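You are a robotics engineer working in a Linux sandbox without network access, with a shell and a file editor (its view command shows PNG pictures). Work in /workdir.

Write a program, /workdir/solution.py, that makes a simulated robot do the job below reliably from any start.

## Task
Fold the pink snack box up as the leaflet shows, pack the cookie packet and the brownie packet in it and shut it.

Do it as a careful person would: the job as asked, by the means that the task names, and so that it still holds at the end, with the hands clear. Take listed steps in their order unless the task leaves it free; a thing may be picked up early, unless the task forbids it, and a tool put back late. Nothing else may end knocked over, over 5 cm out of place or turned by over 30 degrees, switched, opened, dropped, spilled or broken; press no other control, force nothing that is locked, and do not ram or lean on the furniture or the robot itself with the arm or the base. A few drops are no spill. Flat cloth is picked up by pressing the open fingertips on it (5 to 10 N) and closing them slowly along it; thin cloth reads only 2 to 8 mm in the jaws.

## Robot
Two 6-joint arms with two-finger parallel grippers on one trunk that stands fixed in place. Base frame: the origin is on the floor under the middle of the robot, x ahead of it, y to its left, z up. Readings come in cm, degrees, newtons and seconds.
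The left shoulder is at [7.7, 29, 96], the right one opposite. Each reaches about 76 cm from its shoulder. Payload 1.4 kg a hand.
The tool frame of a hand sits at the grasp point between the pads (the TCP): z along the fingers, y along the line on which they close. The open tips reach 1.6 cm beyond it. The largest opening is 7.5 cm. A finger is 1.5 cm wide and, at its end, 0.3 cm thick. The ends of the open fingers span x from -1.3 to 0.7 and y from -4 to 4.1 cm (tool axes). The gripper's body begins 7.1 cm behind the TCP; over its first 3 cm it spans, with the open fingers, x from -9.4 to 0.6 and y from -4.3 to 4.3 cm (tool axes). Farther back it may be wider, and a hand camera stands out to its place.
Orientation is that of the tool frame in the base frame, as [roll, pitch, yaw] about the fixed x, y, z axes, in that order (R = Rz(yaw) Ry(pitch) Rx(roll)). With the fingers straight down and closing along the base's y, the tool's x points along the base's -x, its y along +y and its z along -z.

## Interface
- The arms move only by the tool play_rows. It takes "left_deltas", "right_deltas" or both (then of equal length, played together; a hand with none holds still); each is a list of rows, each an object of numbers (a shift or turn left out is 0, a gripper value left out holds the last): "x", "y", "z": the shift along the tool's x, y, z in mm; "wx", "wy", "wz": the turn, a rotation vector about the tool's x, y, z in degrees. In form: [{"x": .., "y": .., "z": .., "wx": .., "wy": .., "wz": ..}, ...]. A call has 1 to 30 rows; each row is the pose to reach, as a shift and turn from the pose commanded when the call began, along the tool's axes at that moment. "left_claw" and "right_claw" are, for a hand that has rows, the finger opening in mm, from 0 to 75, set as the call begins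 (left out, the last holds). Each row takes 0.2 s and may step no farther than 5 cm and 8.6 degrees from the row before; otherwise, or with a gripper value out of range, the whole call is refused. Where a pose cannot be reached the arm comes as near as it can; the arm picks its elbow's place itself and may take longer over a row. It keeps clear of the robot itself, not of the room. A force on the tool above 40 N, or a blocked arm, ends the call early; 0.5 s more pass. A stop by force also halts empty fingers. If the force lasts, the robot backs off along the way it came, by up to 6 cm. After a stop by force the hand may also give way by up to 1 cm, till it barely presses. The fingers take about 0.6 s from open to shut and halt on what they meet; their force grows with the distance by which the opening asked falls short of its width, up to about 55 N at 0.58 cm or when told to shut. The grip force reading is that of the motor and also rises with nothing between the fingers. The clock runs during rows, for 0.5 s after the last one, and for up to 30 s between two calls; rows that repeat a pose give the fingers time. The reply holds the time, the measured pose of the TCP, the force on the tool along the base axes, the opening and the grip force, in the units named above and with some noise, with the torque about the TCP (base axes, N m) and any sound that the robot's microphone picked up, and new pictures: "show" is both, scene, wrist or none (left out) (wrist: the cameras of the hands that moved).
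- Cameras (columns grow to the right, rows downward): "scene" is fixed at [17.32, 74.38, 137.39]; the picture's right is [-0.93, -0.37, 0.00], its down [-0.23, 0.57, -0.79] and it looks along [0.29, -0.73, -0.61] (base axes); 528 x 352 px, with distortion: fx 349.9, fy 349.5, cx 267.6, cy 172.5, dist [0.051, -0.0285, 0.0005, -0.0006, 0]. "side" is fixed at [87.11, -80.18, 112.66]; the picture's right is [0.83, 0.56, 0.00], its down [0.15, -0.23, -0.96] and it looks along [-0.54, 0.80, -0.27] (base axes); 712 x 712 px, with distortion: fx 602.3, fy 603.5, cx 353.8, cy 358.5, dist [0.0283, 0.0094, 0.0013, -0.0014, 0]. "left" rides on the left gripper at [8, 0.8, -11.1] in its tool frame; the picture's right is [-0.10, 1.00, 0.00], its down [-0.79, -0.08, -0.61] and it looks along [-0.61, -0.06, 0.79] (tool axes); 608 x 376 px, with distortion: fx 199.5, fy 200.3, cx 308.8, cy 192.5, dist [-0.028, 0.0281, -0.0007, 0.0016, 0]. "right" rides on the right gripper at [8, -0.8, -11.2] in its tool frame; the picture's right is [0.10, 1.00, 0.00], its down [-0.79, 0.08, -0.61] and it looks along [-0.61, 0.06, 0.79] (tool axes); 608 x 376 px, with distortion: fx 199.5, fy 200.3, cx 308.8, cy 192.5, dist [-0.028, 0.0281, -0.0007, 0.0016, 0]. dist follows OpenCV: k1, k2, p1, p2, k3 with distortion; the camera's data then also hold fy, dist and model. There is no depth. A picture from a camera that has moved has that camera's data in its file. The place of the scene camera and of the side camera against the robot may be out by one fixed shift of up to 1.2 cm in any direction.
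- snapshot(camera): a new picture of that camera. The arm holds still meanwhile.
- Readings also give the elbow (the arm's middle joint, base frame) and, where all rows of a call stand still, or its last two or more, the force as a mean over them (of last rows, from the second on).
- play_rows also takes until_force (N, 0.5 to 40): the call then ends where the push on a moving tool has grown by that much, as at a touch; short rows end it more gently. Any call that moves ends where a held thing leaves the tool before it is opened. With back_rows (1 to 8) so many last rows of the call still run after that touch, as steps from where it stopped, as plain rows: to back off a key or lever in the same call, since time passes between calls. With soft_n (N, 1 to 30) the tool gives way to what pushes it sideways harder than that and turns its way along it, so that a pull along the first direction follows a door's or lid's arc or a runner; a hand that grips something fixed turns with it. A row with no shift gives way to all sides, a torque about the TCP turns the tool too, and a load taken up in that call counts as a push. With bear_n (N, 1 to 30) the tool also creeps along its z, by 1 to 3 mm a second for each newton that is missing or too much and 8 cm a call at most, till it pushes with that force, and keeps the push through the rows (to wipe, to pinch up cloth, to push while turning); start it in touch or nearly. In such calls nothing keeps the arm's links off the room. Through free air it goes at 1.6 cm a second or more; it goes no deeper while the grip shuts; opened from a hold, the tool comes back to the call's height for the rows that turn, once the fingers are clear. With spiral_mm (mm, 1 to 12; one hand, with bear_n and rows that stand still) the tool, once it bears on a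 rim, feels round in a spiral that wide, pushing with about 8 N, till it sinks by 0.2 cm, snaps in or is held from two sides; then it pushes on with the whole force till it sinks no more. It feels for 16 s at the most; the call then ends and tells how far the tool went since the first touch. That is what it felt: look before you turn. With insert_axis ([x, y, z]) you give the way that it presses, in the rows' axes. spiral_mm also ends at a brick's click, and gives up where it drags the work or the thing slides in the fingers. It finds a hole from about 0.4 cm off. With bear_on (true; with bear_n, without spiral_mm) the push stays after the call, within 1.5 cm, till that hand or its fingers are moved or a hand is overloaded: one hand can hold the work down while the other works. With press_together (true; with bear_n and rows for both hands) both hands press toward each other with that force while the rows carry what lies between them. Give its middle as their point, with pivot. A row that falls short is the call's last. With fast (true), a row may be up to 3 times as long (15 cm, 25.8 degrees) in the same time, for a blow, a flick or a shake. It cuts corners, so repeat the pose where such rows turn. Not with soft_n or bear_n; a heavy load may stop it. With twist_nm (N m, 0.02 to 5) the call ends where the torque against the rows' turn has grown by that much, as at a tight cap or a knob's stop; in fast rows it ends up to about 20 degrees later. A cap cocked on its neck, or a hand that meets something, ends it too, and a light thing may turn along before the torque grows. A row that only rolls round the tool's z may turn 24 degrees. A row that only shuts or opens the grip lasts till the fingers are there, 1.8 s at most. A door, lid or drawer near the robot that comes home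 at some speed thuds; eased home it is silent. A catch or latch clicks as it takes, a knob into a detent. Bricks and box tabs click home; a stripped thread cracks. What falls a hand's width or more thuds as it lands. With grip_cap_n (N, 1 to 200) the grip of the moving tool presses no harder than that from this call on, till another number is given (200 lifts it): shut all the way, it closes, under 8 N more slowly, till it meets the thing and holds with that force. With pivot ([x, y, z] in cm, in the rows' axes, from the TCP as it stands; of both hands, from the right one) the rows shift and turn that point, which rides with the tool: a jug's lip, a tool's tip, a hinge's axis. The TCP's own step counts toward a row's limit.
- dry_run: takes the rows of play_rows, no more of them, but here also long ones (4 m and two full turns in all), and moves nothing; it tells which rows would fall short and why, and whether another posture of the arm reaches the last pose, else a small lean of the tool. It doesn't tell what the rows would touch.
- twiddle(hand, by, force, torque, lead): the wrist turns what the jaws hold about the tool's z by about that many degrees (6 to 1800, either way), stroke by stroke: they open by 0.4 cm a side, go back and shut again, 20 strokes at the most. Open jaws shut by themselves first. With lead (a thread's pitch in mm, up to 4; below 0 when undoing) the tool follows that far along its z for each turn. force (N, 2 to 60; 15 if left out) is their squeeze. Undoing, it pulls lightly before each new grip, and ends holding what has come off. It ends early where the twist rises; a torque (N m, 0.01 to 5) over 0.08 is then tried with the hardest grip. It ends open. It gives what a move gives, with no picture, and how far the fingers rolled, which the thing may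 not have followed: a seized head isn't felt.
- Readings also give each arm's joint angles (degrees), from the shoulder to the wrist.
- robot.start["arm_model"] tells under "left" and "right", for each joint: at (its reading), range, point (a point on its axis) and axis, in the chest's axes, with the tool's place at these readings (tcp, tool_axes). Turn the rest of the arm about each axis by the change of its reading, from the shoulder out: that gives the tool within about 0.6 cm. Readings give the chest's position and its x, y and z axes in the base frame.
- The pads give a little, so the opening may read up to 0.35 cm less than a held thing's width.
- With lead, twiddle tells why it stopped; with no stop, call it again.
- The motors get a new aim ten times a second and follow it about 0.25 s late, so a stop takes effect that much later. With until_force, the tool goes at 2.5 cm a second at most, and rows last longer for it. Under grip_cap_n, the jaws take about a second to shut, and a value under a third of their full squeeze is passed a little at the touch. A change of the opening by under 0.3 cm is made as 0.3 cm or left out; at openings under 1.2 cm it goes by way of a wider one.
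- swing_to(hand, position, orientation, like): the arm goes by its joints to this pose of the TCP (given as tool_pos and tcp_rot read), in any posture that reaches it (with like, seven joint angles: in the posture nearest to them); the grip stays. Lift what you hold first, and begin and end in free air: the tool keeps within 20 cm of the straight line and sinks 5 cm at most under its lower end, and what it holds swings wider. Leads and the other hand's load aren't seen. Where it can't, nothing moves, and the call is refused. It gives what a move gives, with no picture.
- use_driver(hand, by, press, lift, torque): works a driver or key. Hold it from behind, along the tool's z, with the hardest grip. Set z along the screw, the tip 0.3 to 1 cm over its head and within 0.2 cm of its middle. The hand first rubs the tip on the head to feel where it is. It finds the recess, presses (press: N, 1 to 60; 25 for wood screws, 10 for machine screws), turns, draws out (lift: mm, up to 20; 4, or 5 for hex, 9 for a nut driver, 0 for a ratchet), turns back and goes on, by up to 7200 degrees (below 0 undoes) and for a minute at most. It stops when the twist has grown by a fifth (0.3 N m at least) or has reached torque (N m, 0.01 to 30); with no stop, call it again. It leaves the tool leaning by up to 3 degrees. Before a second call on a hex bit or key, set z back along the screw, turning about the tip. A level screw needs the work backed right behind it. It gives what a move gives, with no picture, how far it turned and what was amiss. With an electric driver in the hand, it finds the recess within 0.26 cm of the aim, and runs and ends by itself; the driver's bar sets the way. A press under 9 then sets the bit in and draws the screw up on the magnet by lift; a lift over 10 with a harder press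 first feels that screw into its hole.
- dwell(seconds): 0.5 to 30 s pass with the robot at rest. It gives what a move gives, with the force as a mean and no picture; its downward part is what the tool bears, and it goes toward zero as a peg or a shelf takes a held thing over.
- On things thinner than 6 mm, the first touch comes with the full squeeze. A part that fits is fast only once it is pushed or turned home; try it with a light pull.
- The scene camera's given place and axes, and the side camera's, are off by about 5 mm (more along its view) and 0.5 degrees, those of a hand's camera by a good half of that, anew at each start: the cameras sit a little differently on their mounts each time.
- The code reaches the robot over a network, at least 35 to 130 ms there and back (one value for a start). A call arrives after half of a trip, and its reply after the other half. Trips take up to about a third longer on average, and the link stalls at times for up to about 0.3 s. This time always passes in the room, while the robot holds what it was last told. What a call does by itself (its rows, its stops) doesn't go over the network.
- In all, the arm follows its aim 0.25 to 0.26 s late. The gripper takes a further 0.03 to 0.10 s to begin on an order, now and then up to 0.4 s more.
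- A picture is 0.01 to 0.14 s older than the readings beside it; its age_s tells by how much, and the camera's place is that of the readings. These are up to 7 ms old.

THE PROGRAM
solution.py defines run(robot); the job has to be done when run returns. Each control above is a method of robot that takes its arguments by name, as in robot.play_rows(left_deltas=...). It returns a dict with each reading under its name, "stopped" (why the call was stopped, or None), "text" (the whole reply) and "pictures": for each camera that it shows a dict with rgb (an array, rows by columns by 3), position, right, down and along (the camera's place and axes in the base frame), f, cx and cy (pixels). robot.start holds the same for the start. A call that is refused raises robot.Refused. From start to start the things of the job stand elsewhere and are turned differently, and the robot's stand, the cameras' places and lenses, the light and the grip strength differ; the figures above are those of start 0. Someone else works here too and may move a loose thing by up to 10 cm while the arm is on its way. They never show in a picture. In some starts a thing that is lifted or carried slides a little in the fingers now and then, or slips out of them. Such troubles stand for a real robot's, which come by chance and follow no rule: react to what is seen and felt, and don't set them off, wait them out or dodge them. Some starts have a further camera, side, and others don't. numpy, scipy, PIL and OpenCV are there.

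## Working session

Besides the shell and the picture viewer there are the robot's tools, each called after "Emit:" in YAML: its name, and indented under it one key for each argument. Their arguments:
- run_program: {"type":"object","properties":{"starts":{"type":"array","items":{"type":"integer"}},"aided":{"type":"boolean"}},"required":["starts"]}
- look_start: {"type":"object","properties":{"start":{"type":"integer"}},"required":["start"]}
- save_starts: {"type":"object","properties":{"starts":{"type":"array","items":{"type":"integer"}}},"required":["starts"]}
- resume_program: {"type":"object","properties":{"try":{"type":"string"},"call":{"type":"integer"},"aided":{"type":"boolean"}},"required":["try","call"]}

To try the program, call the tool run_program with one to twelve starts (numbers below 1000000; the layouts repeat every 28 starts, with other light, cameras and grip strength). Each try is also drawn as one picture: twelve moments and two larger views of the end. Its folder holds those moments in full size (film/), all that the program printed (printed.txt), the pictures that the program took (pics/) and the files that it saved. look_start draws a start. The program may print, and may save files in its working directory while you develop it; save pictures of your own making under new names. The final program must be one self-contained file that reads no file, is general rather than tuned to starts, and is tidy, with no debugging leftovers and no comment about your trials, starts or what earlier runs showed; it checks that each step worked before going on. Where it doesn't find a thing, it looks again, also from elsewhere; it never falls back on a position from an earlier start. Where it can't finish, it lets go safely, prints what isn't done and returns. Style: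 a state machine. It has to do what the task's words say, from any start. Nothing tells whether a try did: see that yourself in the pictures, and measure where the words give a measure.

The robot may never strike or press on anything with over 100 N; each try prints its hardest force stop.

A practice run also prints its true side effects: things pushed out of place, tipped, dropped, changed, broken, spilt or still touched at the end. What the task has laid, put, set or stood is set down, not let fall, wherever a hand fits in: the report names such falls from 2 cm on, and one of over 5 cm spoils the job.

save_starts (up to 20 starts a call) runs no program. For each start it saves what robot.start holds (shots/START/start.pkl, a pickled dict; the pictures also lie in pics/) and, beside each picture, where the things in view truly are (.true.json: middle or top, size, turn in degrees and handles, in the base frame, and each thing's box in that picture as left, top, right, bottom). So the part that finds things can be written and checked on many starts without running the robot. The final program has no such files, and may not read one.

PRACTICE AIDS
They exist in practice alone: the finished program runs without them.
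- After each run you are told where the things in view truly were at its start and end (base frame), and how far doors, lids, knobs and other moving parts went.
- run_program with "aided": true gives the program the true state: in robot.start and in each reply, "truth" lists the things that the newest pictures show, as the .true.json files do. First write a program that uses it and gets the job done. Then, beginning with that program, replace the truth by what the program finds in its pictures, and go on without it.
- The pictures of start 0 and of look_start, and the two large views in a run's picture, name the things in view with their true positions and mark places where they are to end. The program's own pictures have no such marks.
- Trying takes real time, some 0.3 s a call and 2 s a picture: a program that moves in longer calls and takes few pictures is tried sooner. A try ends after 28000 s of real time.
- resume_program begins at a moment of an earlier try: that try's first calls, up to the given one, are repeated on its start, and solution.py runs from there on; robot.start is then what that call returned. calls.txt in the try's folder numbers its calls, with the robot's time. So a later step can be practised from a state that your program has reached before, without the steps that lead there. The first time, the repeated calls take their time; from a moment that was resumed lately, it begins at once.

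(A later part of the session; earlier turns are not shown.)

```bash
cd /workdir; for s in 85 89 102 104 110; do echo "=== $s"; grep -hE "^==|Setback|Not done|Traceback|STOP" runs/039_start$s/out.txt | cut -c1-160 | head -70; done
```

```text
=== 85
== 0 t0 c3 -> find_blank co=49.4,-10.4,77.6,112 br=46.2,-2.2,77.6,112 box=52.3,18.4,7
== 0 t0 c5 -> calibrate co=49.4,-10.4,77.6,112 br=46.2,-2.2,77.6,112 box=52.3,18.4,7
== 17 t38 c9 -> map_table co=49.4,-10.4,77.6,112 br=46.2,-2.2,77.6,112 box=52.3,18.4,7
== 19 t46 c16 -> lift_ear co=49.4,-10.4,77.6,112 br=46.2,-2.2,77.6,112 box=52.3,18.4,7
== 44 t98 c23 -> lift_ear co=49.4,-10.4,77.6,112 br=46.2,-2.2,77.6,112 box=52.3,18.4,7
== 65 t143 c29 -> lift_ear efL=4 co=49.4,-10.4,77.6,112 br=46.2,-2.2,77.6,112 box=52.3,18.4,7
== 84 t186 c35 -> place_blank efL=55 co=49.4,-10.4,77.6,112 br=46.2,-2.2,77.6,112 box=52.3,18.4,7
== 99 t221 c44 -> prop_lid F=-1 ebR=1 efL=85 co=49.4,-10.4,77.6,112 br=46.2,-2.2,77.6,112 box=41.7,22.6,-108
== 109 t242 c46 -> raise_front ebR=1 wR=1 efL=55 oL=1 tL=1 co=49.4,-10.4,77.6,112 br=46.2,-2.2,77.6,112 box=40.5,22.6,-110,t8,z78.2
Setback in raise_front: the box is not as it should be
== 120 t307 c93 -> take_stock co=49.4,-10.4,77.6,112 br=46.2,-2.2,77.6,112 box=39.8,81.9,48
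Setback in take_stock: too little of the box shows
== 130 t414 c294 -> take_stock co=49.4,-10.4,77.6,112 br=45.4,-2.7,77.6,111 box=39.8,81.9,48
Setback in take_stock: too little of the box shows
== 137 t515 c480 -> take_stock co=49.4,-10.4,77.6,112 br=45.4,-2.7,77.6,111 box=39.8,81.9,48
Setback in take_stock: too little of the box shows
== 144 t616 c676 -> take_stock co=49.4,-10.4,77.6,112 br=45.4,-2.7,77.6,111 box=39.8,81.9,48
Setback in take_stock: too little of the box shows
== 151 t718 c893 -> take_stock co=49.4,-10.4,77.6,112 br=45.4,-2.7,77.6,111 box=39.8,81.9,48
Setback in take_stock: too little of the box shows
== 158 t819 c1085 -> take_stock co=49.4,-10.4,77.6,112 br=45.4,-2.7,77.6,111 box=39.8,81.9,48
Setback in take_stock: too little of the box shows
== 165 t920 c1270 -> take_stock co=49.4,-10.4,77.6,112 br=45.4,-2.7,77.6,111 box=39.8,81.9,48
Setback in take_stock: too little of the box shows
== 172 t1021 c1437 -> take_stock co=49.4,-10.4,77.6,112 br=45.4,-2.7,77.6,111 box=39.8,81.9,48
Setback in take_stock: too little of the box shows
== 179 t1122 c1602 -> take_stock co=49.4,-10.4,77.6,112 br=45.4,-2.7,77.6,111 box=39.8,81.9,48
Setback in take_stock: too little of the box shows
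== 186 t1224 c1777 -> take_stock co=49.4,-10.4,77.6,112 br=45.4,-2.7,77.6,111 box=39.8,81.9,48
Setback in take_stock: too little of the box shows
== 193 t1325 c1993 -> take_stock co=49.4,-10.4,77.6,112 br=45.4,-2.7,77.6,111 box=39.8,81.9,48
== 193 t1325 c1993 -> give_up co=49.4,-10.4,77.6,112 br=45.4,-2.7,77.6,111 box=39.8,81.9,48
Not done: the walls are not folded up and locked; the cookie packet is not in the box; the brownie packet is not in the box; the lid is not shut
== 195 t1331 c1993 -> None co=49.4,-10.4,77.6,112 br=45.4,-2.7,77.6,111 box=39.8,81.9,48
=== 89
== 0 t0 c3 -> find_blank co=50.5,-5.0,77.6,-96 br=49.5,-13.7,77.6,-96 box=54.2,29.5,158
== 0 t0 c5 -> calibrate co=50.5,-5.0,77.6,-96 br=49.5,-13.7,77.6,-96 box=54.2,29.5,158
== 17 t38 c9 -> map_table co=50.5,-5.0,77.6,-96 br=49.5,-13.7,77.6,-96 box=54.2,29.5,158
== 19 t46 c16 -> lift_ear co=50.5,-5.0,77.6,-96 br=49.5,-13.7,77.6,-96 box=54.2,29.5,158
== 19 t46 c17 -> shove_blank co=50.5,-5.0,77.6,-96 br=49.5,-13.7,77.6,-96 box=54.2,29.5,158
== 27 t66 c21 -> lift_ear co=50.0,-5.9,77.6,-94 br=49.5,-14.6,77.6,-93 box=52.4,26.4,158
== 27 t66 c22 -> shove_blank co=50.0,-5.9,77.6,-94 br=49.5,-14.6,77.6,-93 box=52.4,26.4,158
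== 36 t86 c25 -> lift_ear co=50.0,-5.9,77.6,-94 br=49.5,-14.6,77.6,-93 box=44.0,28.4,159
== 36 t86 c26 -> shove_blank co=50.0,-5.9,77.6,-94 br=49.5,-14.6,77.6,-93 box=44.0,28.4,159
== 45 t104 c29 -> lift_ear co=49.8,-6.9,77.6,-90 br=49.8,-15.7,77.6,-90 box=41.1,21.0,161
50 STOP stopped in row 9 (right hand): the arm was blocked (hand on something outside); the commanded pose is now the measured one
== 65 t149 c35 -> place_blank efR=43 efL=1 ebL=1 oL=1 co=49.8,-7.2,77.6,-90 br=49.9,-16.0,77.6,-90 box=42.3,20.9,157
== 82 t187 c45 -> place_blank F=-1 efR=46 efL=1 co=49.8,-7.2,77.6,-90 br=49.9,-16.0,77.6,-90 box=43.4,30.8,-173
== 82 t187 c47 -> lift_ear F=-1 efR=46 efL=1 co=49.8,-7.2,77.6,-90 br=49.9,-16.0,77.6,-90 box=43.4,30.8,-173
85 STOP stopped in row 22 (right hand): the arm was blocked; the commanded pose is now the measured one
93 STOP stopped in row 9 (right hand): the arm was blocked (hand on the other arm); the commanded pose is now the measured one
== 107 t241 c51 -> lift_ear efR=19 efL=1 ebL=1 co=49.8,-7.2,77.6,-90 br=49.9,-16.0,77.6,-90 box=44.5,30.1,-176
115 STOP stopped in row 22 (right hand): the arm was blocked; the commanded pose is now the measured one
123 STOP stopped in row 9 (right hand): the arm was blocked (hand on the other arm); the commanded pose is now the measured one
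== 138 t300 c57 -> lift_ear efR=13 efL=1 ebL=1 co=49.8,-7.2,77.6,-90 br=49.9,-16.0,77.6,-90 box=46.1,30.1,-179
== 138 t300 c57 -> give_up efR=13 efL=1 ebL=1 co=49.8,-7.2,77.6,-90 br=49.9,-16.0,77.6,-90 box=46.1,30.1,-179
Not done: the walls are not folded up and locked; the cookie packet is not in the box; the brownie packet is not in the box; the lid is not shut
== 143 t313 c58 -> None efR=14 efL=1 co=49.8,-7.2,77.6,-90 br=49.9,-16.0,77.6,-90 box=46.1,30.0,-179
=== 102
== 0 t0 c2 -> find_blank co=42.7,-6.7,77.6,-154 br=34.8,-10.5,77.6,-154 box=40.6,29.6,-74
== 0 t0 c4 -> calibrate co=42.7,-6.7,77.6,-154 br=34.8,-10.5,77.6,-154 box=40.6,29.6,-74
== 17 t36 c9 -> map_table co=42.7,-6.7,77.6,-154 br=34.8,-10.5,77.6,-154 box=40.6,29.6,-74
== 19 t45 c17 -> lift_ear co=42.7,-6.7,77.6,-154 br=34.8,-10.5,77.6,-154 box=40.6,29.6,-74
== 43 t92 c23 -> place_blank efL=56 co=42.7,-6.7,77.6,-154 br=34.8,-10.5,77.6,-154 box=40.6,29.6,-74
== 54 t115 c31 -> prop_lid efL=85 co=42.7,-6.7,77.6,-154 br=34.8,-10.5,77.6,-154 box=38.7,20.1,-108
== 64 t135 c33 -> raise_front wR=1 efL=56 oL=1 co=42.7,-6.7,77.6,-154 br=34.8,-10.5,77.6,-154 box=37.6,20.0,-109,t9,z78.4
== 73 t165 c39 -> raise_back F=35 lid=1 wR=2 efL=55 oL=1 co=42.7,-6.7,77.6,-154 br=34.8,-10.5,77.6,-154 box=37.5,20.1,-110,t8,z77.1
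== 84 t201 c46 -> set_back F=35 B=58 lid=1 oR=1 wR=1 efL=55 oL=1 co=42.7,-6.7,77.6,-154 br=34.8,-10.5,77.6,-154 box=37.6,20.1,-110
== 97 t256 c61 -> take_front B=91 lid=1 ebR=-23 wR=1 efL=55 ebL=-23 tL=-1 iL=1 co=42.7,-6.7,77.6,-154 br=34.8,-10.5,77.6,-154 box=37.6,20.1,-110
== 107 t272 c66 -> fold_ears F=90 B=89 efL=55 ebL=-23 tL=-1 co=42.7,-6.7,77.6,-154 br=34.8,-10.5,77.6,-154 box=37.8,20.0,-109
== 124 t326 c82 -> hand_over F=90 B=79 efL=94 ebL=92 tL=-1 co=42.7,-6.7,77.6,-154 br=34.8,-10.5,77.6,-154 box=37.6,20.2,-109
== 134 t340 c84 -> fold_ears F=90 B=79 wR=1 efL=137 ebL=92 tL=-1 co=42.7,-6.7,77.6,-154 br=34.8,-10.5,77.6,-154 box=38.0,20.0,-107
== 151 t401 c104 -> square_back F=90 B=76 efR=95 ebR=88 wR=1 efL=134 ebL=92 tL=-1 co=42.7,-6.7,77.6,-154 br=34.8,-10.5,77.6,-154 box=38.1,19.8,-107
== 155 t414 c107 -> fold_side F=90 B=92 lid=1 efR=95 ebR=88 wR=1 efL=133 ebL=92 tL=-1 co=42.7,-6.7,77.6,-154 br=34.8,-10.5,77.6,-154 box=38.1,19.7,-107
== 180 t476 c131 -> lock_side F=85 B=88 efR=90 ebR=90 oR=89 tR=87 iR=76 wR=1 efL=94 ebL=92 oL=1 co=42.7,-6.7,77.6,-154 br=34.8,-10.5,77.6,-154 box=39.1,13.2,-93
== 189 t490 c131 -> fold_side F=86 B=88 efR=90 ebR=90 oR=90 tR=83 iR=98 wR=1 efL=93 oL=1 co=42.7,-6.7,77.6,-154 br=34.8,-10.5,77.6,-154 box=38.6,12.5,-93,t1,z76
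== 204 t516 c133 -> lock_side F=86 B=88 efR=90 ebR=90 oR=90 tR=84 iR=97 efL=79 ebL=92 oL=1 co=42.7,-6.7,77.6,-154 br=34.8,-10.5,77.6,-154 box=39.1,11.7,-94
Setback in lock_side: the tabs of a side wall have not clicked home
== 215 t537 c133 -> take_stock F=92 B=88 efR=90 ebR=90 oR=90 tR=83 iR=98 efL=88 ebL=92 oL=1 co=42.7,-6.7,77.6,-154 br=34.8,-10.5,77.6,-154 box=39.2,12.2,-94
Setback in take_stock: the box is not as it should be
== 227 t645 c311 -> take_stock F=91 B=88 lid=1 efR=90 oR=90 tR=82 iR=97 efL=88 ebL=92 oL=1 co=42.7,-6.7,77.6,-154 br=34.8,-10.5,77.6,-154 box=39.2,12.2,-94
Setback in take_stock: the box is not as it should be
== 234 t745 c505 -> take_stock F=91 B=88 lid=1 efR=90 oR=90 tR=82 iR=97 efL=88 ebL=92 oL=1 co=42.7,-6.7,77.6,-154 br=34.8,-10.5,77.6,-154 box=39.2,12.2,-94
== 254 t889 c645 -> fold_side F=91 B=88 efR=90 ebR=90 oR=90 tR=81 iR=99 wR=-3 efL=88 ebL=92 co=42.7,-6.7,77.6,-154 br=34.8,-10.5,77.6,-154 box=38.7,12.6,-94,t1,
== 269 t914 c647 -> lock_side F=92 B=89 lid=2 efR=90 ebR=90 oR=90 tR=74 iR=106 wR=-3 efL=88 ebL=92 oL=1 co=42.7,-6.8,77.6,-154 br=34.8,-10.7,77.6,-154 box=41.9,
270 STOP stopped in row 2 (left hand): the force on the tool passed its limit at 40 N (the readings are from after the stop); the commanded pose is now the meas
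271 STOP stopped in row 13 (left hand): the force on the tool passed its limit at 43 N (the readings are from after the stop); the commanded pose is now the mea
272 STOP stopped in row 13 (left hand): the force on the tool passed its limit at 42 N (the readings are from after the stop); the commanded pose is now the mea
275 STOP stopped in row 6 (left hand): the force on the tool passed its limit at 42 N (the readings are from after the stop); the commanded pose is now the meas
276 STOP stopped in row 14 (left hand): the force on the tool passed its limit at 41 N (the readings are from after the stop); the commanded pose is now the mea
279 STOP stopped in row 5 (left hand): the force on the tool passed its limit at 44 N (the readings are from after the stop); the commanded pose is now the meas
Setback in lock_side: the tabs of a side wall have not clicked home
== 280 t941 c647 -> take_stock F=92 B=89 lid=4 efR=90 ebR=90 oR=90 tR=71 iR=109 wR=-2 efL=88 ebL=92 oL=1 co=42.7,-6.8,77.6,-154 br=34.8,-10.7,77.6,-154 box=42.8
282 STOP stopped in row 1 (left hand): the force on the tool passed its limit at 43 N (the readings are from after the stop); the commanded pose is now the meas
Setback in take_stock: the box is not as it should be
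== 294 t1051 c765 -> take_stock F=54 B=89 lid=1 efR=83 ebR=88 oR=52 tR=43 iR=56 wR=-1 efL=88 co=42.7,-6.8,77.6,-154 br=34.8,-10.7,77.6,-154 box=42.7,12.1,-108
Setback in take_stock: the box is not as it should be
== 301 t1139 c851 -> take_stock F=54 B=89 lid=1 efR=83 ebR=88 oR=52 tR=43 iR=56 wR=-1 efL=88 co=42.7,-6.8,77.6,-154 br=34.8,-10.7,77.6,-154 box=42.7,12.1,-108
Setback in take_stock: the box is not as it should be
== 308 t1225 c943 -> take_stock F=54 B=89 lid=1 efR=83 ebR=88 oR=52 tR=43 iR=56 wR=-1 efL=88 co=42.7,-6.8,77.6,-154 br=34.8,-10.7,77.6,-154 box=42.7,12.1,-108
Setback in take_stock: the box is not as it should be
== 315 t1302 c1025 -> take_stock F=54 B=89 lid=1 efR=83 ebR=88 oR=52 tR=43 iR=56 wR=-1 efL=88 co=42.7,-6.8,77.6,-154 br=34.8,-10.7,77.6,-154 box=42.7,12.1,-108
Setback in take_stock: the box is not as it should be
== 322 t1390 c1112 -> take_stock F=54 B=89 lid=1 efR=83 ebR=88 oR=52 tR=43 iR=56 wR=-1 efL=88 co=42.7,-6.8,77.6,-154 br=34.8,-10.7,77.6,-154 box=42.7,12.1,-108
Setback in take_stock: the box is not as it should be
== 329 t1489 c1269 -> take_stock F=54 B=89 lid=1 efR=83 ebR=88 oR=52 tR=43 iR=56 wR=-1 efL=88 co=42.7,-6.8,77.6,-154 br=34.8,-10.7,77.6,-154 box=42.7,12.1,-108
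Setback in take_stock: the box is not as it should be
== 336 t1577 c1356 -> take_stock F=54 B=89 lid=1 efR=83 ebR=88 oR=52 tR=43 iR=56 wR=-1 efL=88 co=42.7,-6.8,77.6,-154 br=34.8,-10.7,77.6,-154 box=42.7,12.1,-108
== 336 t1577 c1356 -> give_up F=54 B=89 lid=1 efR=83 ebR=88 oR=52 tR=43 iR=56 wR=-1 efL=88 co=42.7,-6.8,77.6,-154 br=34.8,-10.7,77.6,-154 box=42.7,12.1,-108
Not done: the walls are not folded up and locked; the cookie packet is not in the box; the brownie packet is not in the box; the lid is not shut
== 338 t1581 c1356 -> None F=54 tR=43 iR=56 wR=-1 efL=88 ebL=92 oL=1 co=42.7,-6.8,77.6,-154 br=34.8,-10.7,77.6,-154 box=42.7,12.1,-108
=== 104
== 0 t0 c3 -> find_blank co=41.1,-12.8,77.6,103 br=39.1,-4.2,77.6,103 box=41.9,23.5,-87
== 0 t0 c4 -> calibrate co=41.1,-12.8,77.6,103 br=39.1,-4.2,77.6,103 box=41.9,23.5,-87
== 17 t35 c9 -> map_table co=41.1,-12.8,77.6,103 br=39.1,-4.2,77.6,103 box=41.9,23.5,-87
Setback in map_table: the brownie packet is not to be seen
== 31 t65 c20 -> take_stock co=41.1,-12.8,77.6,103 br=39.1,-4.2,77.6,103 box=41.9,23.5,-87
== 33 t68 c20 -> begin co=41.1,-12.8,77.6,103 br=39.1,-4.2,77.6,103 box=41.9,23.5,-87
== 37 t69 c20 -> find_blank co=41.1,-12.8,77.6,103 br=39.1,-4.2,77.6,103 box=41.9,23.5,-87
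== 41 t74 c23 -> calibrate co=41.1,-12.8,77.6,103 br=39.1,-4.2,77.6,103 box=41.9,23.5,-87
== 55 t101 c27 -> map_table co=41.1,-12.8,77.6,103 br=39.1,-4.2,77.6,103 box=41.9,23.5,-87
Setback in map_table: the brownie packet is not to be seen
== 69 t127 c35 -> take_stock co=41.1,-12.8,77.6,103 br=39.1,-4.2,77.6,103 box=41.9,23.5,-87
== 71 t130 c35 -> begin co=41.1,-12.8,77.6,103 br=39.1,-4.2,77.6,103 box=41.9,23.5,-87
== 75 t132 c35 -> find_blank co=41.1,-12.8,77.6,103 br=39.1,-4.2,77.6,103 box=41.9,23.5,-87
== 79 t135 c38 -> calibrate co=41.1,-12.8,77.6,103 br=39.1,-4.2,77.6,103 box=41.9,23.5,-87
== 93 t163 c41 -> map_table co=41.1,-12.8,77.6,103 br=39.1,-4.2,77.6,103 box=41.9,23.5,-87
Setback in map_table: the brownie packet is not to be seen
== 107 t189 c49 -> take_stock co=41.1,-12.8,77.6,103 br=39.1,-4.2,77.6,103 box=41.9,23.5,-87
== 109 t192 c49 -> begin co=41.1,-12.8,77.6,103 br=39.1,-4.2,77.6,103 box=41.9,23.5,-87
== 113 t194 c49 -> find_blank co=41.1,-12.8,77.6,103 br=39.1,-4.2,77.6,103 box=41.9,23.5,-87
== 117 t197 c52 -> calibrate co=41.1,-12.8,77.6,103 br=39.1,-4.2,77.6,103 box=41.9,23.5,-87
== 131 t225 c55 -> map_table co=41.1,-12.8,77.6,103 br=39.1,-4.2,77.6,103 box=41.9,23.5,-87
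Setback in map_table: the brownie packet is not to be seen
== 145 t252 c64 -> take_stock co=41.1,-12.8,77.6,103 br=39.1,-4.2,77.6,103 box=41.9,23.5,-87
== 147 t255 c64 -> begin co=41.1,-12.8,77.6,103 br=39.1,-4.2,77.6,103 box=41.9,23.5,-87
== 147 t255 c64 -> give_up co=41.1,-12.8,77.6,103 br=39.1,-4.2,77.6,103 box=41.9,23.5,-87
Not done: the walls are not folded up and locked; the cookie packet is not in the box; the brownie packet is not in the box; the lid is not shut
== 148 t256 c64 -> None co=41.1,-12.8,77.6,103 br=39.1,-4.2,77.6,103 box=41.9,23.5,-87
=== 110
== 0 t0 c2 -> find_blank co=41.0,-8.9,77.6,25 br=49.0,-5.1,77.6,25 box=46.4,28.1,-104
== 0 t0 c4 -> calibrate co=41.0,-8.9,77.6,25 br=49.0,-5.1,77.6,25 box=46.4,28.1,-104
== 17 t35 c8 -> map_table co=41.0,-8.9,77.6,25 br=49.0,-5.1,77.6,25 box=46.4,28.1,-104
== 19 t44 c16 -> lift_ear co=41.0,-8.9,77.6,25 br=49.0,-5.1,77.6,25 box=46.4,28.1,-104
== 43 t89 c21 -> place_blank efL=56 co=41.0,-8.9,77.6,25 br=49.0,-5.1,77.6,25 box=46.4,28.1,-104
== 55 t110 c26 -> prop_lid efL=85 co=41.0,-8.9,77.6,25 br=49.0,-5.1,77.6,25 box=43.4,21.4,-111
Setback in prop_lid: the lid does not rest on the finger
== 65 t134 c32 -> take_stock ebR=1 efL=56 co=40.5,-9.3,77.6,28 br=48.3,-5.1,77.6,28 box=40.4,21.2,-119
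== 75 t180 c58 -> place_blank efL=56 co=40.5,-9.3,77.6,28 br=48.3,-5.1,77.6,28 box=40.4,21.2,-119
== 85 t196 c62 -> prop_lid F=2 ebR=1 efL=85 co=40.5,-9.3,77.6,28 br=48.3,-5.1,77.6,28 box=43.1,21.3,-112
== 95 t216 c65 -> raise_front ebR=1 wR=1 efL=56 oL=1 co=40.5,-9.3,77.6,28 br=48.3,-5.1,77.6,28 box=42.4,20.9,-113,t9,z78.3
== 106 t248 c71 -> raise_back F=35 lid=1 ebR=1 wR=2 efL=55 oL=1 co=40.5,-9.3,77.6,28 br=48.3,-5.1,77.6,28 box=42.4,21.0,-112,t8,z77.1
== 118 t287 c81 -> set_back F=35 B=60 lid=1 ebR=1 wR=1 efL=55 oL=1 co=40.5,-9.3,77.6,28 br=48.3,-5.1,77.6,28 box=43.0,20.9,-112
== 129 t345 c101 -> take_front B=93 lid=1 ebR=-28 wR=1 efL=49 ebL=-29 tL=-1 iL=1 wL=-1 co=40.5,-9.3,77.6,28 br=48.3,-5.1,77.6,28 box=43.0,20.9,-112
== 139 t362 c104 -> fold_ears F=89 B=92 lid=1 efL=49 ebL=-29 tL=-1 iL=1 wL=-1 co=40.5,-9.3,77.6,28 br=48.3,-5.1,77.6,28 box=43.1,20.9,-112
== 161 t435 c135 -> hand_over F=88 B=80 efL=96 ebL=94 tL=-1 iL=1 wL=-1 co=40.5,-9.3,77.6,28 br=48.3,-5.1,77.6,28 box=38.5,21.6,-88
== 172 t455 c139 -> fold_ears F=80 B=80 wR=1 efL=96 ebL=94 tL=-1 co=40.5,-9.3,77.6,28 br=48.3,-5.1,77.6,28 box=38.7,21.7,-87
== 194 t539 c178 -> square_back F=80 B=74 efR=93 ebR=89 wR=1 efL=95 ebL=94 tL=-1 co=40.5,-9.3,77.6,28 br=48.3,-5.1,77.6,28 box=40.8,21.2,-103
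== 198 t554 c182 -> fold_side F=80 B=92 lid=2 efR=93 ebR=89 wR=1 efL=95 ebL=94 tL=-1 co=40.5,-9.3,77.6,28 br=48.3,-5.1,77.6,28 box=40.8,21.2,-103
== 218 t586 c186 -> lock_side F=83 B=90 efR=90 ebR=90 oR=90 tR=73 iR=98 wR=1 efL=95 ebL=94 oL=1 co=40.5,-9.3,77.6,28 br=48.3,-5.1,77.6,28 box=38.9,13.9,-85
Setback in lock_side: the tabs of a side wall have not clicked home
== 229 t607 c186 -> take_stock F=83 B=89 efR=90 ebR=90 oR=90 tR=66 iR=114 wR=1 efL=95 ebL=94 oL=1 co=40.5,-9.3,77.6,28 br=48.3,-5.1,77.6,28 box=38.6,13.8,-86
Setback in take_stock: the box is not as it should be
== 241 t715 c476 -> take_stock F=80 B=80 efR=89 ebR=89 oR=88 tR=52 iR=95 wR=1 efL=89 ebL=94 co=40.5,-9.3,77.6,28 br=48.3,-5.1,77.6,28 box=32.7,7.2,4,t29,z81.3
Setback in take_stock: the box is not as it should be
== 248 t815 c721 -> take_stock F=79 B=79 efR=89 ebR=89 oR=88 tR=48 iR=91 wR=1 efL=89 oL=26 tL=1 iL=1 co=40.5,-9.3,77.6,28 br=48.3,-5.1,77.6,28 box=30.3,31.5,-11
253 STOP stopped in row 1 (right hand): the held thing left the tool; the commanded pose is now the measured one
Setback in take_stock: the box is not as it should be
== 257 t917 c947 -> take_stock F=79 B=79 efR=89 ebR=89 oR=88 tR=48 iR=90 wR=1 efL=89 oL=26 tL=1 iL=1 co=40.5,-9.3,77.6,28 br=48.3,-5.1,77.6,28 box=30.1,31.5,-10
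259 STOP stopped in row 17 (right hand): the held thing left the tool; the commanded pose is now the measured one
Setback in take_stock: the box is not as it should be
== 266 t1019 c1192 -> take_stock F=78 B=78 efR=89 ebR=89 oR=88 tR=45 iR=85 wR=1 efL=89 oL=26 tL=1 iL=1 co=40.5,-9.3,77.6,28 br=48.3,-5.1,77.6,28 box=30.2,31.4,-
268 STOP stopped in row 4 (right hand): the held thing left the tool; the commanded pose is now the measured one
270 STOP stopped in row 14 (right hand): the held thing left the tool; the commanded pose is now the measured one
Setback in take_stock: too little of the box shows
== 276 t1122 c1461 -> take_stock co=40.5,-9.3,77.6,28 br=48.3,-5.1,77.6,28 box=18.0,-22.2,83,t134,z13.2
Setback in take_stock: too little of the box shows
== 283 t1222 c1770 -> take_stock co=40.5,-9.3,77.6,28 br=48.3,-5.1,77.6,28 box=18.1,-22.2,83,t134,z13.1
Setback in take_stock: too little of the box shows
== 290 t1323 c2045 -> take_stock co=40.5,-9.3,77.6,28 br=48.3,-5.1,77.6,28 box=18.1,-22.2,83,t134,z13.1
Setback in take_stock: too little of the box shows
== 297 t1423 c2327 -> take_stock co=40.5,-9.3,77.6,28 br=48.3,-5.1,77.6,28 box=18.1,-22.2,83,t134,z13.1
Setback in take_stock: too little of the box shows
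== 304 t1523 c2576 -> take_stock co=40.5,-9.3,77.6,28 br=48.3,-5.1,77.6,28 box=18.1,-22.3,83,t135,z13.1
== 304 t1523 c2576 -> give_up co=40.5,-9.3,77.6,28 br=48.3,-5.1,77.6,28 box=18.1,-22.3,83,t135,z13.1
Not done: the walls are not folded up and locked; the cookie packet is not in the box; the brownie packet is not in the box; the lid is not shut
== 306 t1528 c2576 -> None co=40.5,-9.3,77.6,28 br=48.3,-5.1,77.6,28 box=18.1,-22.3,83,t135,z13.1
```

```bash
cd /workdir; wc -l src/*.py; cat seg.sh; cat mk.sh; grep -n "def \|^class " src/job.py
```

```text
   383 src/arm.py
   129 src/dev.py
    25 src/dev0.py
     8 src/devv.py
  1447 src/job.py
   140 src/kin.py
   183 src/model.py
    67 src/rig0.py
   491 src/see.py
  2873 total
#!/bin/bash
# seg.sh RUN FROM TO : log lines between two checkpoints
awk -v a=$2 -v b=$3 '/^== /{n=$2+0; if(n>=b&&on){print substr($0,1,60); exit} if(n>=a&&!on){on=1; print substr($0,1,40); next} if(on){print substr($0,1,40); next}} on{print substr($0,1,170)}' runs/$1*/out.txt
#!/bin/bash
# mk.sh [STOP_AT [RESUME_AS]] ; extra experiment file in $X
cat src/kin.py src/model.py src/see.py src/arm.py src/job.py src/devv.py src/dev.py $X > solution.py
[ -n "$1" ] && echo "STOP_AT = '$1'" >> solution.py
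[ -n "$2" ] && echo "RESUME_AS = '$2'" >> solution.py
python3 -m py_compile solution.py
9:def heading(azimuth, dip):
13:def azimuth(v):
17:def hands(azimuths, dips, roll=30):
22:def placed(point, R, at=TIP, force=ORIGIN):
27:def lowest(R):
33:def against(frames, push, angle, R):
47:def between(keys, values, at):
54:def cheapest(costs, links):
67:def span(a, b, size):
71:def ramp(angles, values):
85:class Job:
86:    def __init__(self, robot):
92:    def step(self, point, R, at=TIP, force=ORIGIN):
97:    def imagine(self, place=None, tip=None, **angles):
109:    def supposing(self, x):
122:    def frames(self, **changes):
125:    def level(self):
129:    def choose(self, side, options, other=None):
149:    def plan_push(self, side, push, keys, first=None):
190:    def push_step(self, push, angle, axes, loaded=False):
194:    def pusher(self, side, push, keys, first=None):
199:    def wait(self, seconds):
203:    def look(self, *cameras, otherwise=(), least=0.4, shift=2.8):
214:    def vantage(self, side, X, shows=None):
230:    def survey(self, side, names, otherwise=(), least=0.4):
241:    def press(self, side, step, force, above=2.5):
248:    def unpress(self, side):
252:    def shut_on(self, side, name):
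258:    def grip_pose(self, side):
261:    def carry(self, states, speed=5.0, turn=25.0, riders=(), grips=None):
273:    def let_go(self, *sides, opening=2.5, back=5.5):
280:    def begin(self):
284:    def find_blank(self):
303:    def calibrate(self):
322:    def map_table(self):
339:    def park(self, *sides):
344:    def ear_step(self, ear, axes, angle, inside=0.0, below=0.0, force=ORIGIN):
352:    def ear_pinches(self, ear):
355:    def handle_cost(self, ear):
362:    def plan_ear(self):
391:    def lift_ear(self):
427:    def shove_blank(self):
456:    def crowding(self, places, x, margin):
468:    def places(self, yaw, slope, x, margin):
479:    def way_to(self, yaw, slope, x=None, margin=1.2, worth=1.0):
488:    def way(self, goal, x):
499:    def is_at(self, place):
502:    def pinches(self, name, depths, places, leans):
510:    def take(self, side, name, G, opening=PINCH_OPENING, depth=3.0):
526:    def fixed(self):
530:    def take_side(self, side, states):
536:    def flat_place(self):
541:    def tipped(self, place, tip, front, back=2.0):
547:    def place_blank(self):
591:    def fork(state, force):
595:    def prop_lid(self):
618:    def raise_front(self):
645:    def hold_down(self, side, points, states, force, above=2.5):
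653:    def raise_back(self):
678:    def set_back(self):
702:    def hold(self, side, force=7.0):
706:    def plan_grip(self, side, name, places, states, opening):
715:    def take_front(self):
724:        def scoop(a, before=0.0, force=0.0):
743:    def slide(self, holder, way, *riders):
753:    def make_room(self, side, plan, enough=2.0):
774:    def fold_ear(self, side, ear, top, seconds):
795:    def fold_ears(self):
806:    def hand_over(self):
814:    def square_back(self):
829:    def rolled(self, s):
834:    def bent(self, name, angle):
841:    def roll_axes(self, roll, lean):
847:    def rolling(self, roll, angle, force=0.0):
860:    def roll_poses(self, roll, angles, force):
863:    def roll_over(self, rolls, angles, force, lift=0.0):
874:    def fold_side(self):
882:        def raising(roll, lean, a, loaded=False):
886:        def beside(roll, lean):
889:        def plan():
925:    def lock_side(self):
930:        def squeeze(path, force, opening=0):
956:    def place_box(self):
981:    def mind_snacks(self, *others):
986:    def note(self, name, T):
993:    def lying(self, T):
1000:    def spot(self, name, view):
1010:    def find_snack(self, name):
1022:    def plan_snack(self, name):
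1040:    def take_snack(self):
1069:    def set_down(self, side, step):
1078:    def put_snack(self):
1108:    def through(self, **angles):
1113:    def hand_at(self, side, x):
1117:    def pinch_poses(self, name, G, states, others, opening):
1122:    def turn_flaps(self, *legs):
1130:    def fold_wings(self):
1152:    def crease_wings(self):
1185:    def unroll(self, side, roll):
1196:    def fold_tuck(self):
1220:    def hold_ridge(self, states, force):
1233:    def closing(self, lid, tuck):
1237:    def lower_lid(self):
1253:    def expect_lid(self, lid, tuck):
1261:    def straddle(self, R, place, lid, tuck, opening, force=0.0):
1269:    def tuck_in(self):
1276:        def pressing(R, place, angle, force):
1307:    def check_lid(self):
1320:    def finish(self):
1326:    def withdraw(self):
1339:    def take_stock(self):
1360:    def next_step(self):
1378:    def give_up(self):
1392:    def advance(self, state):
```

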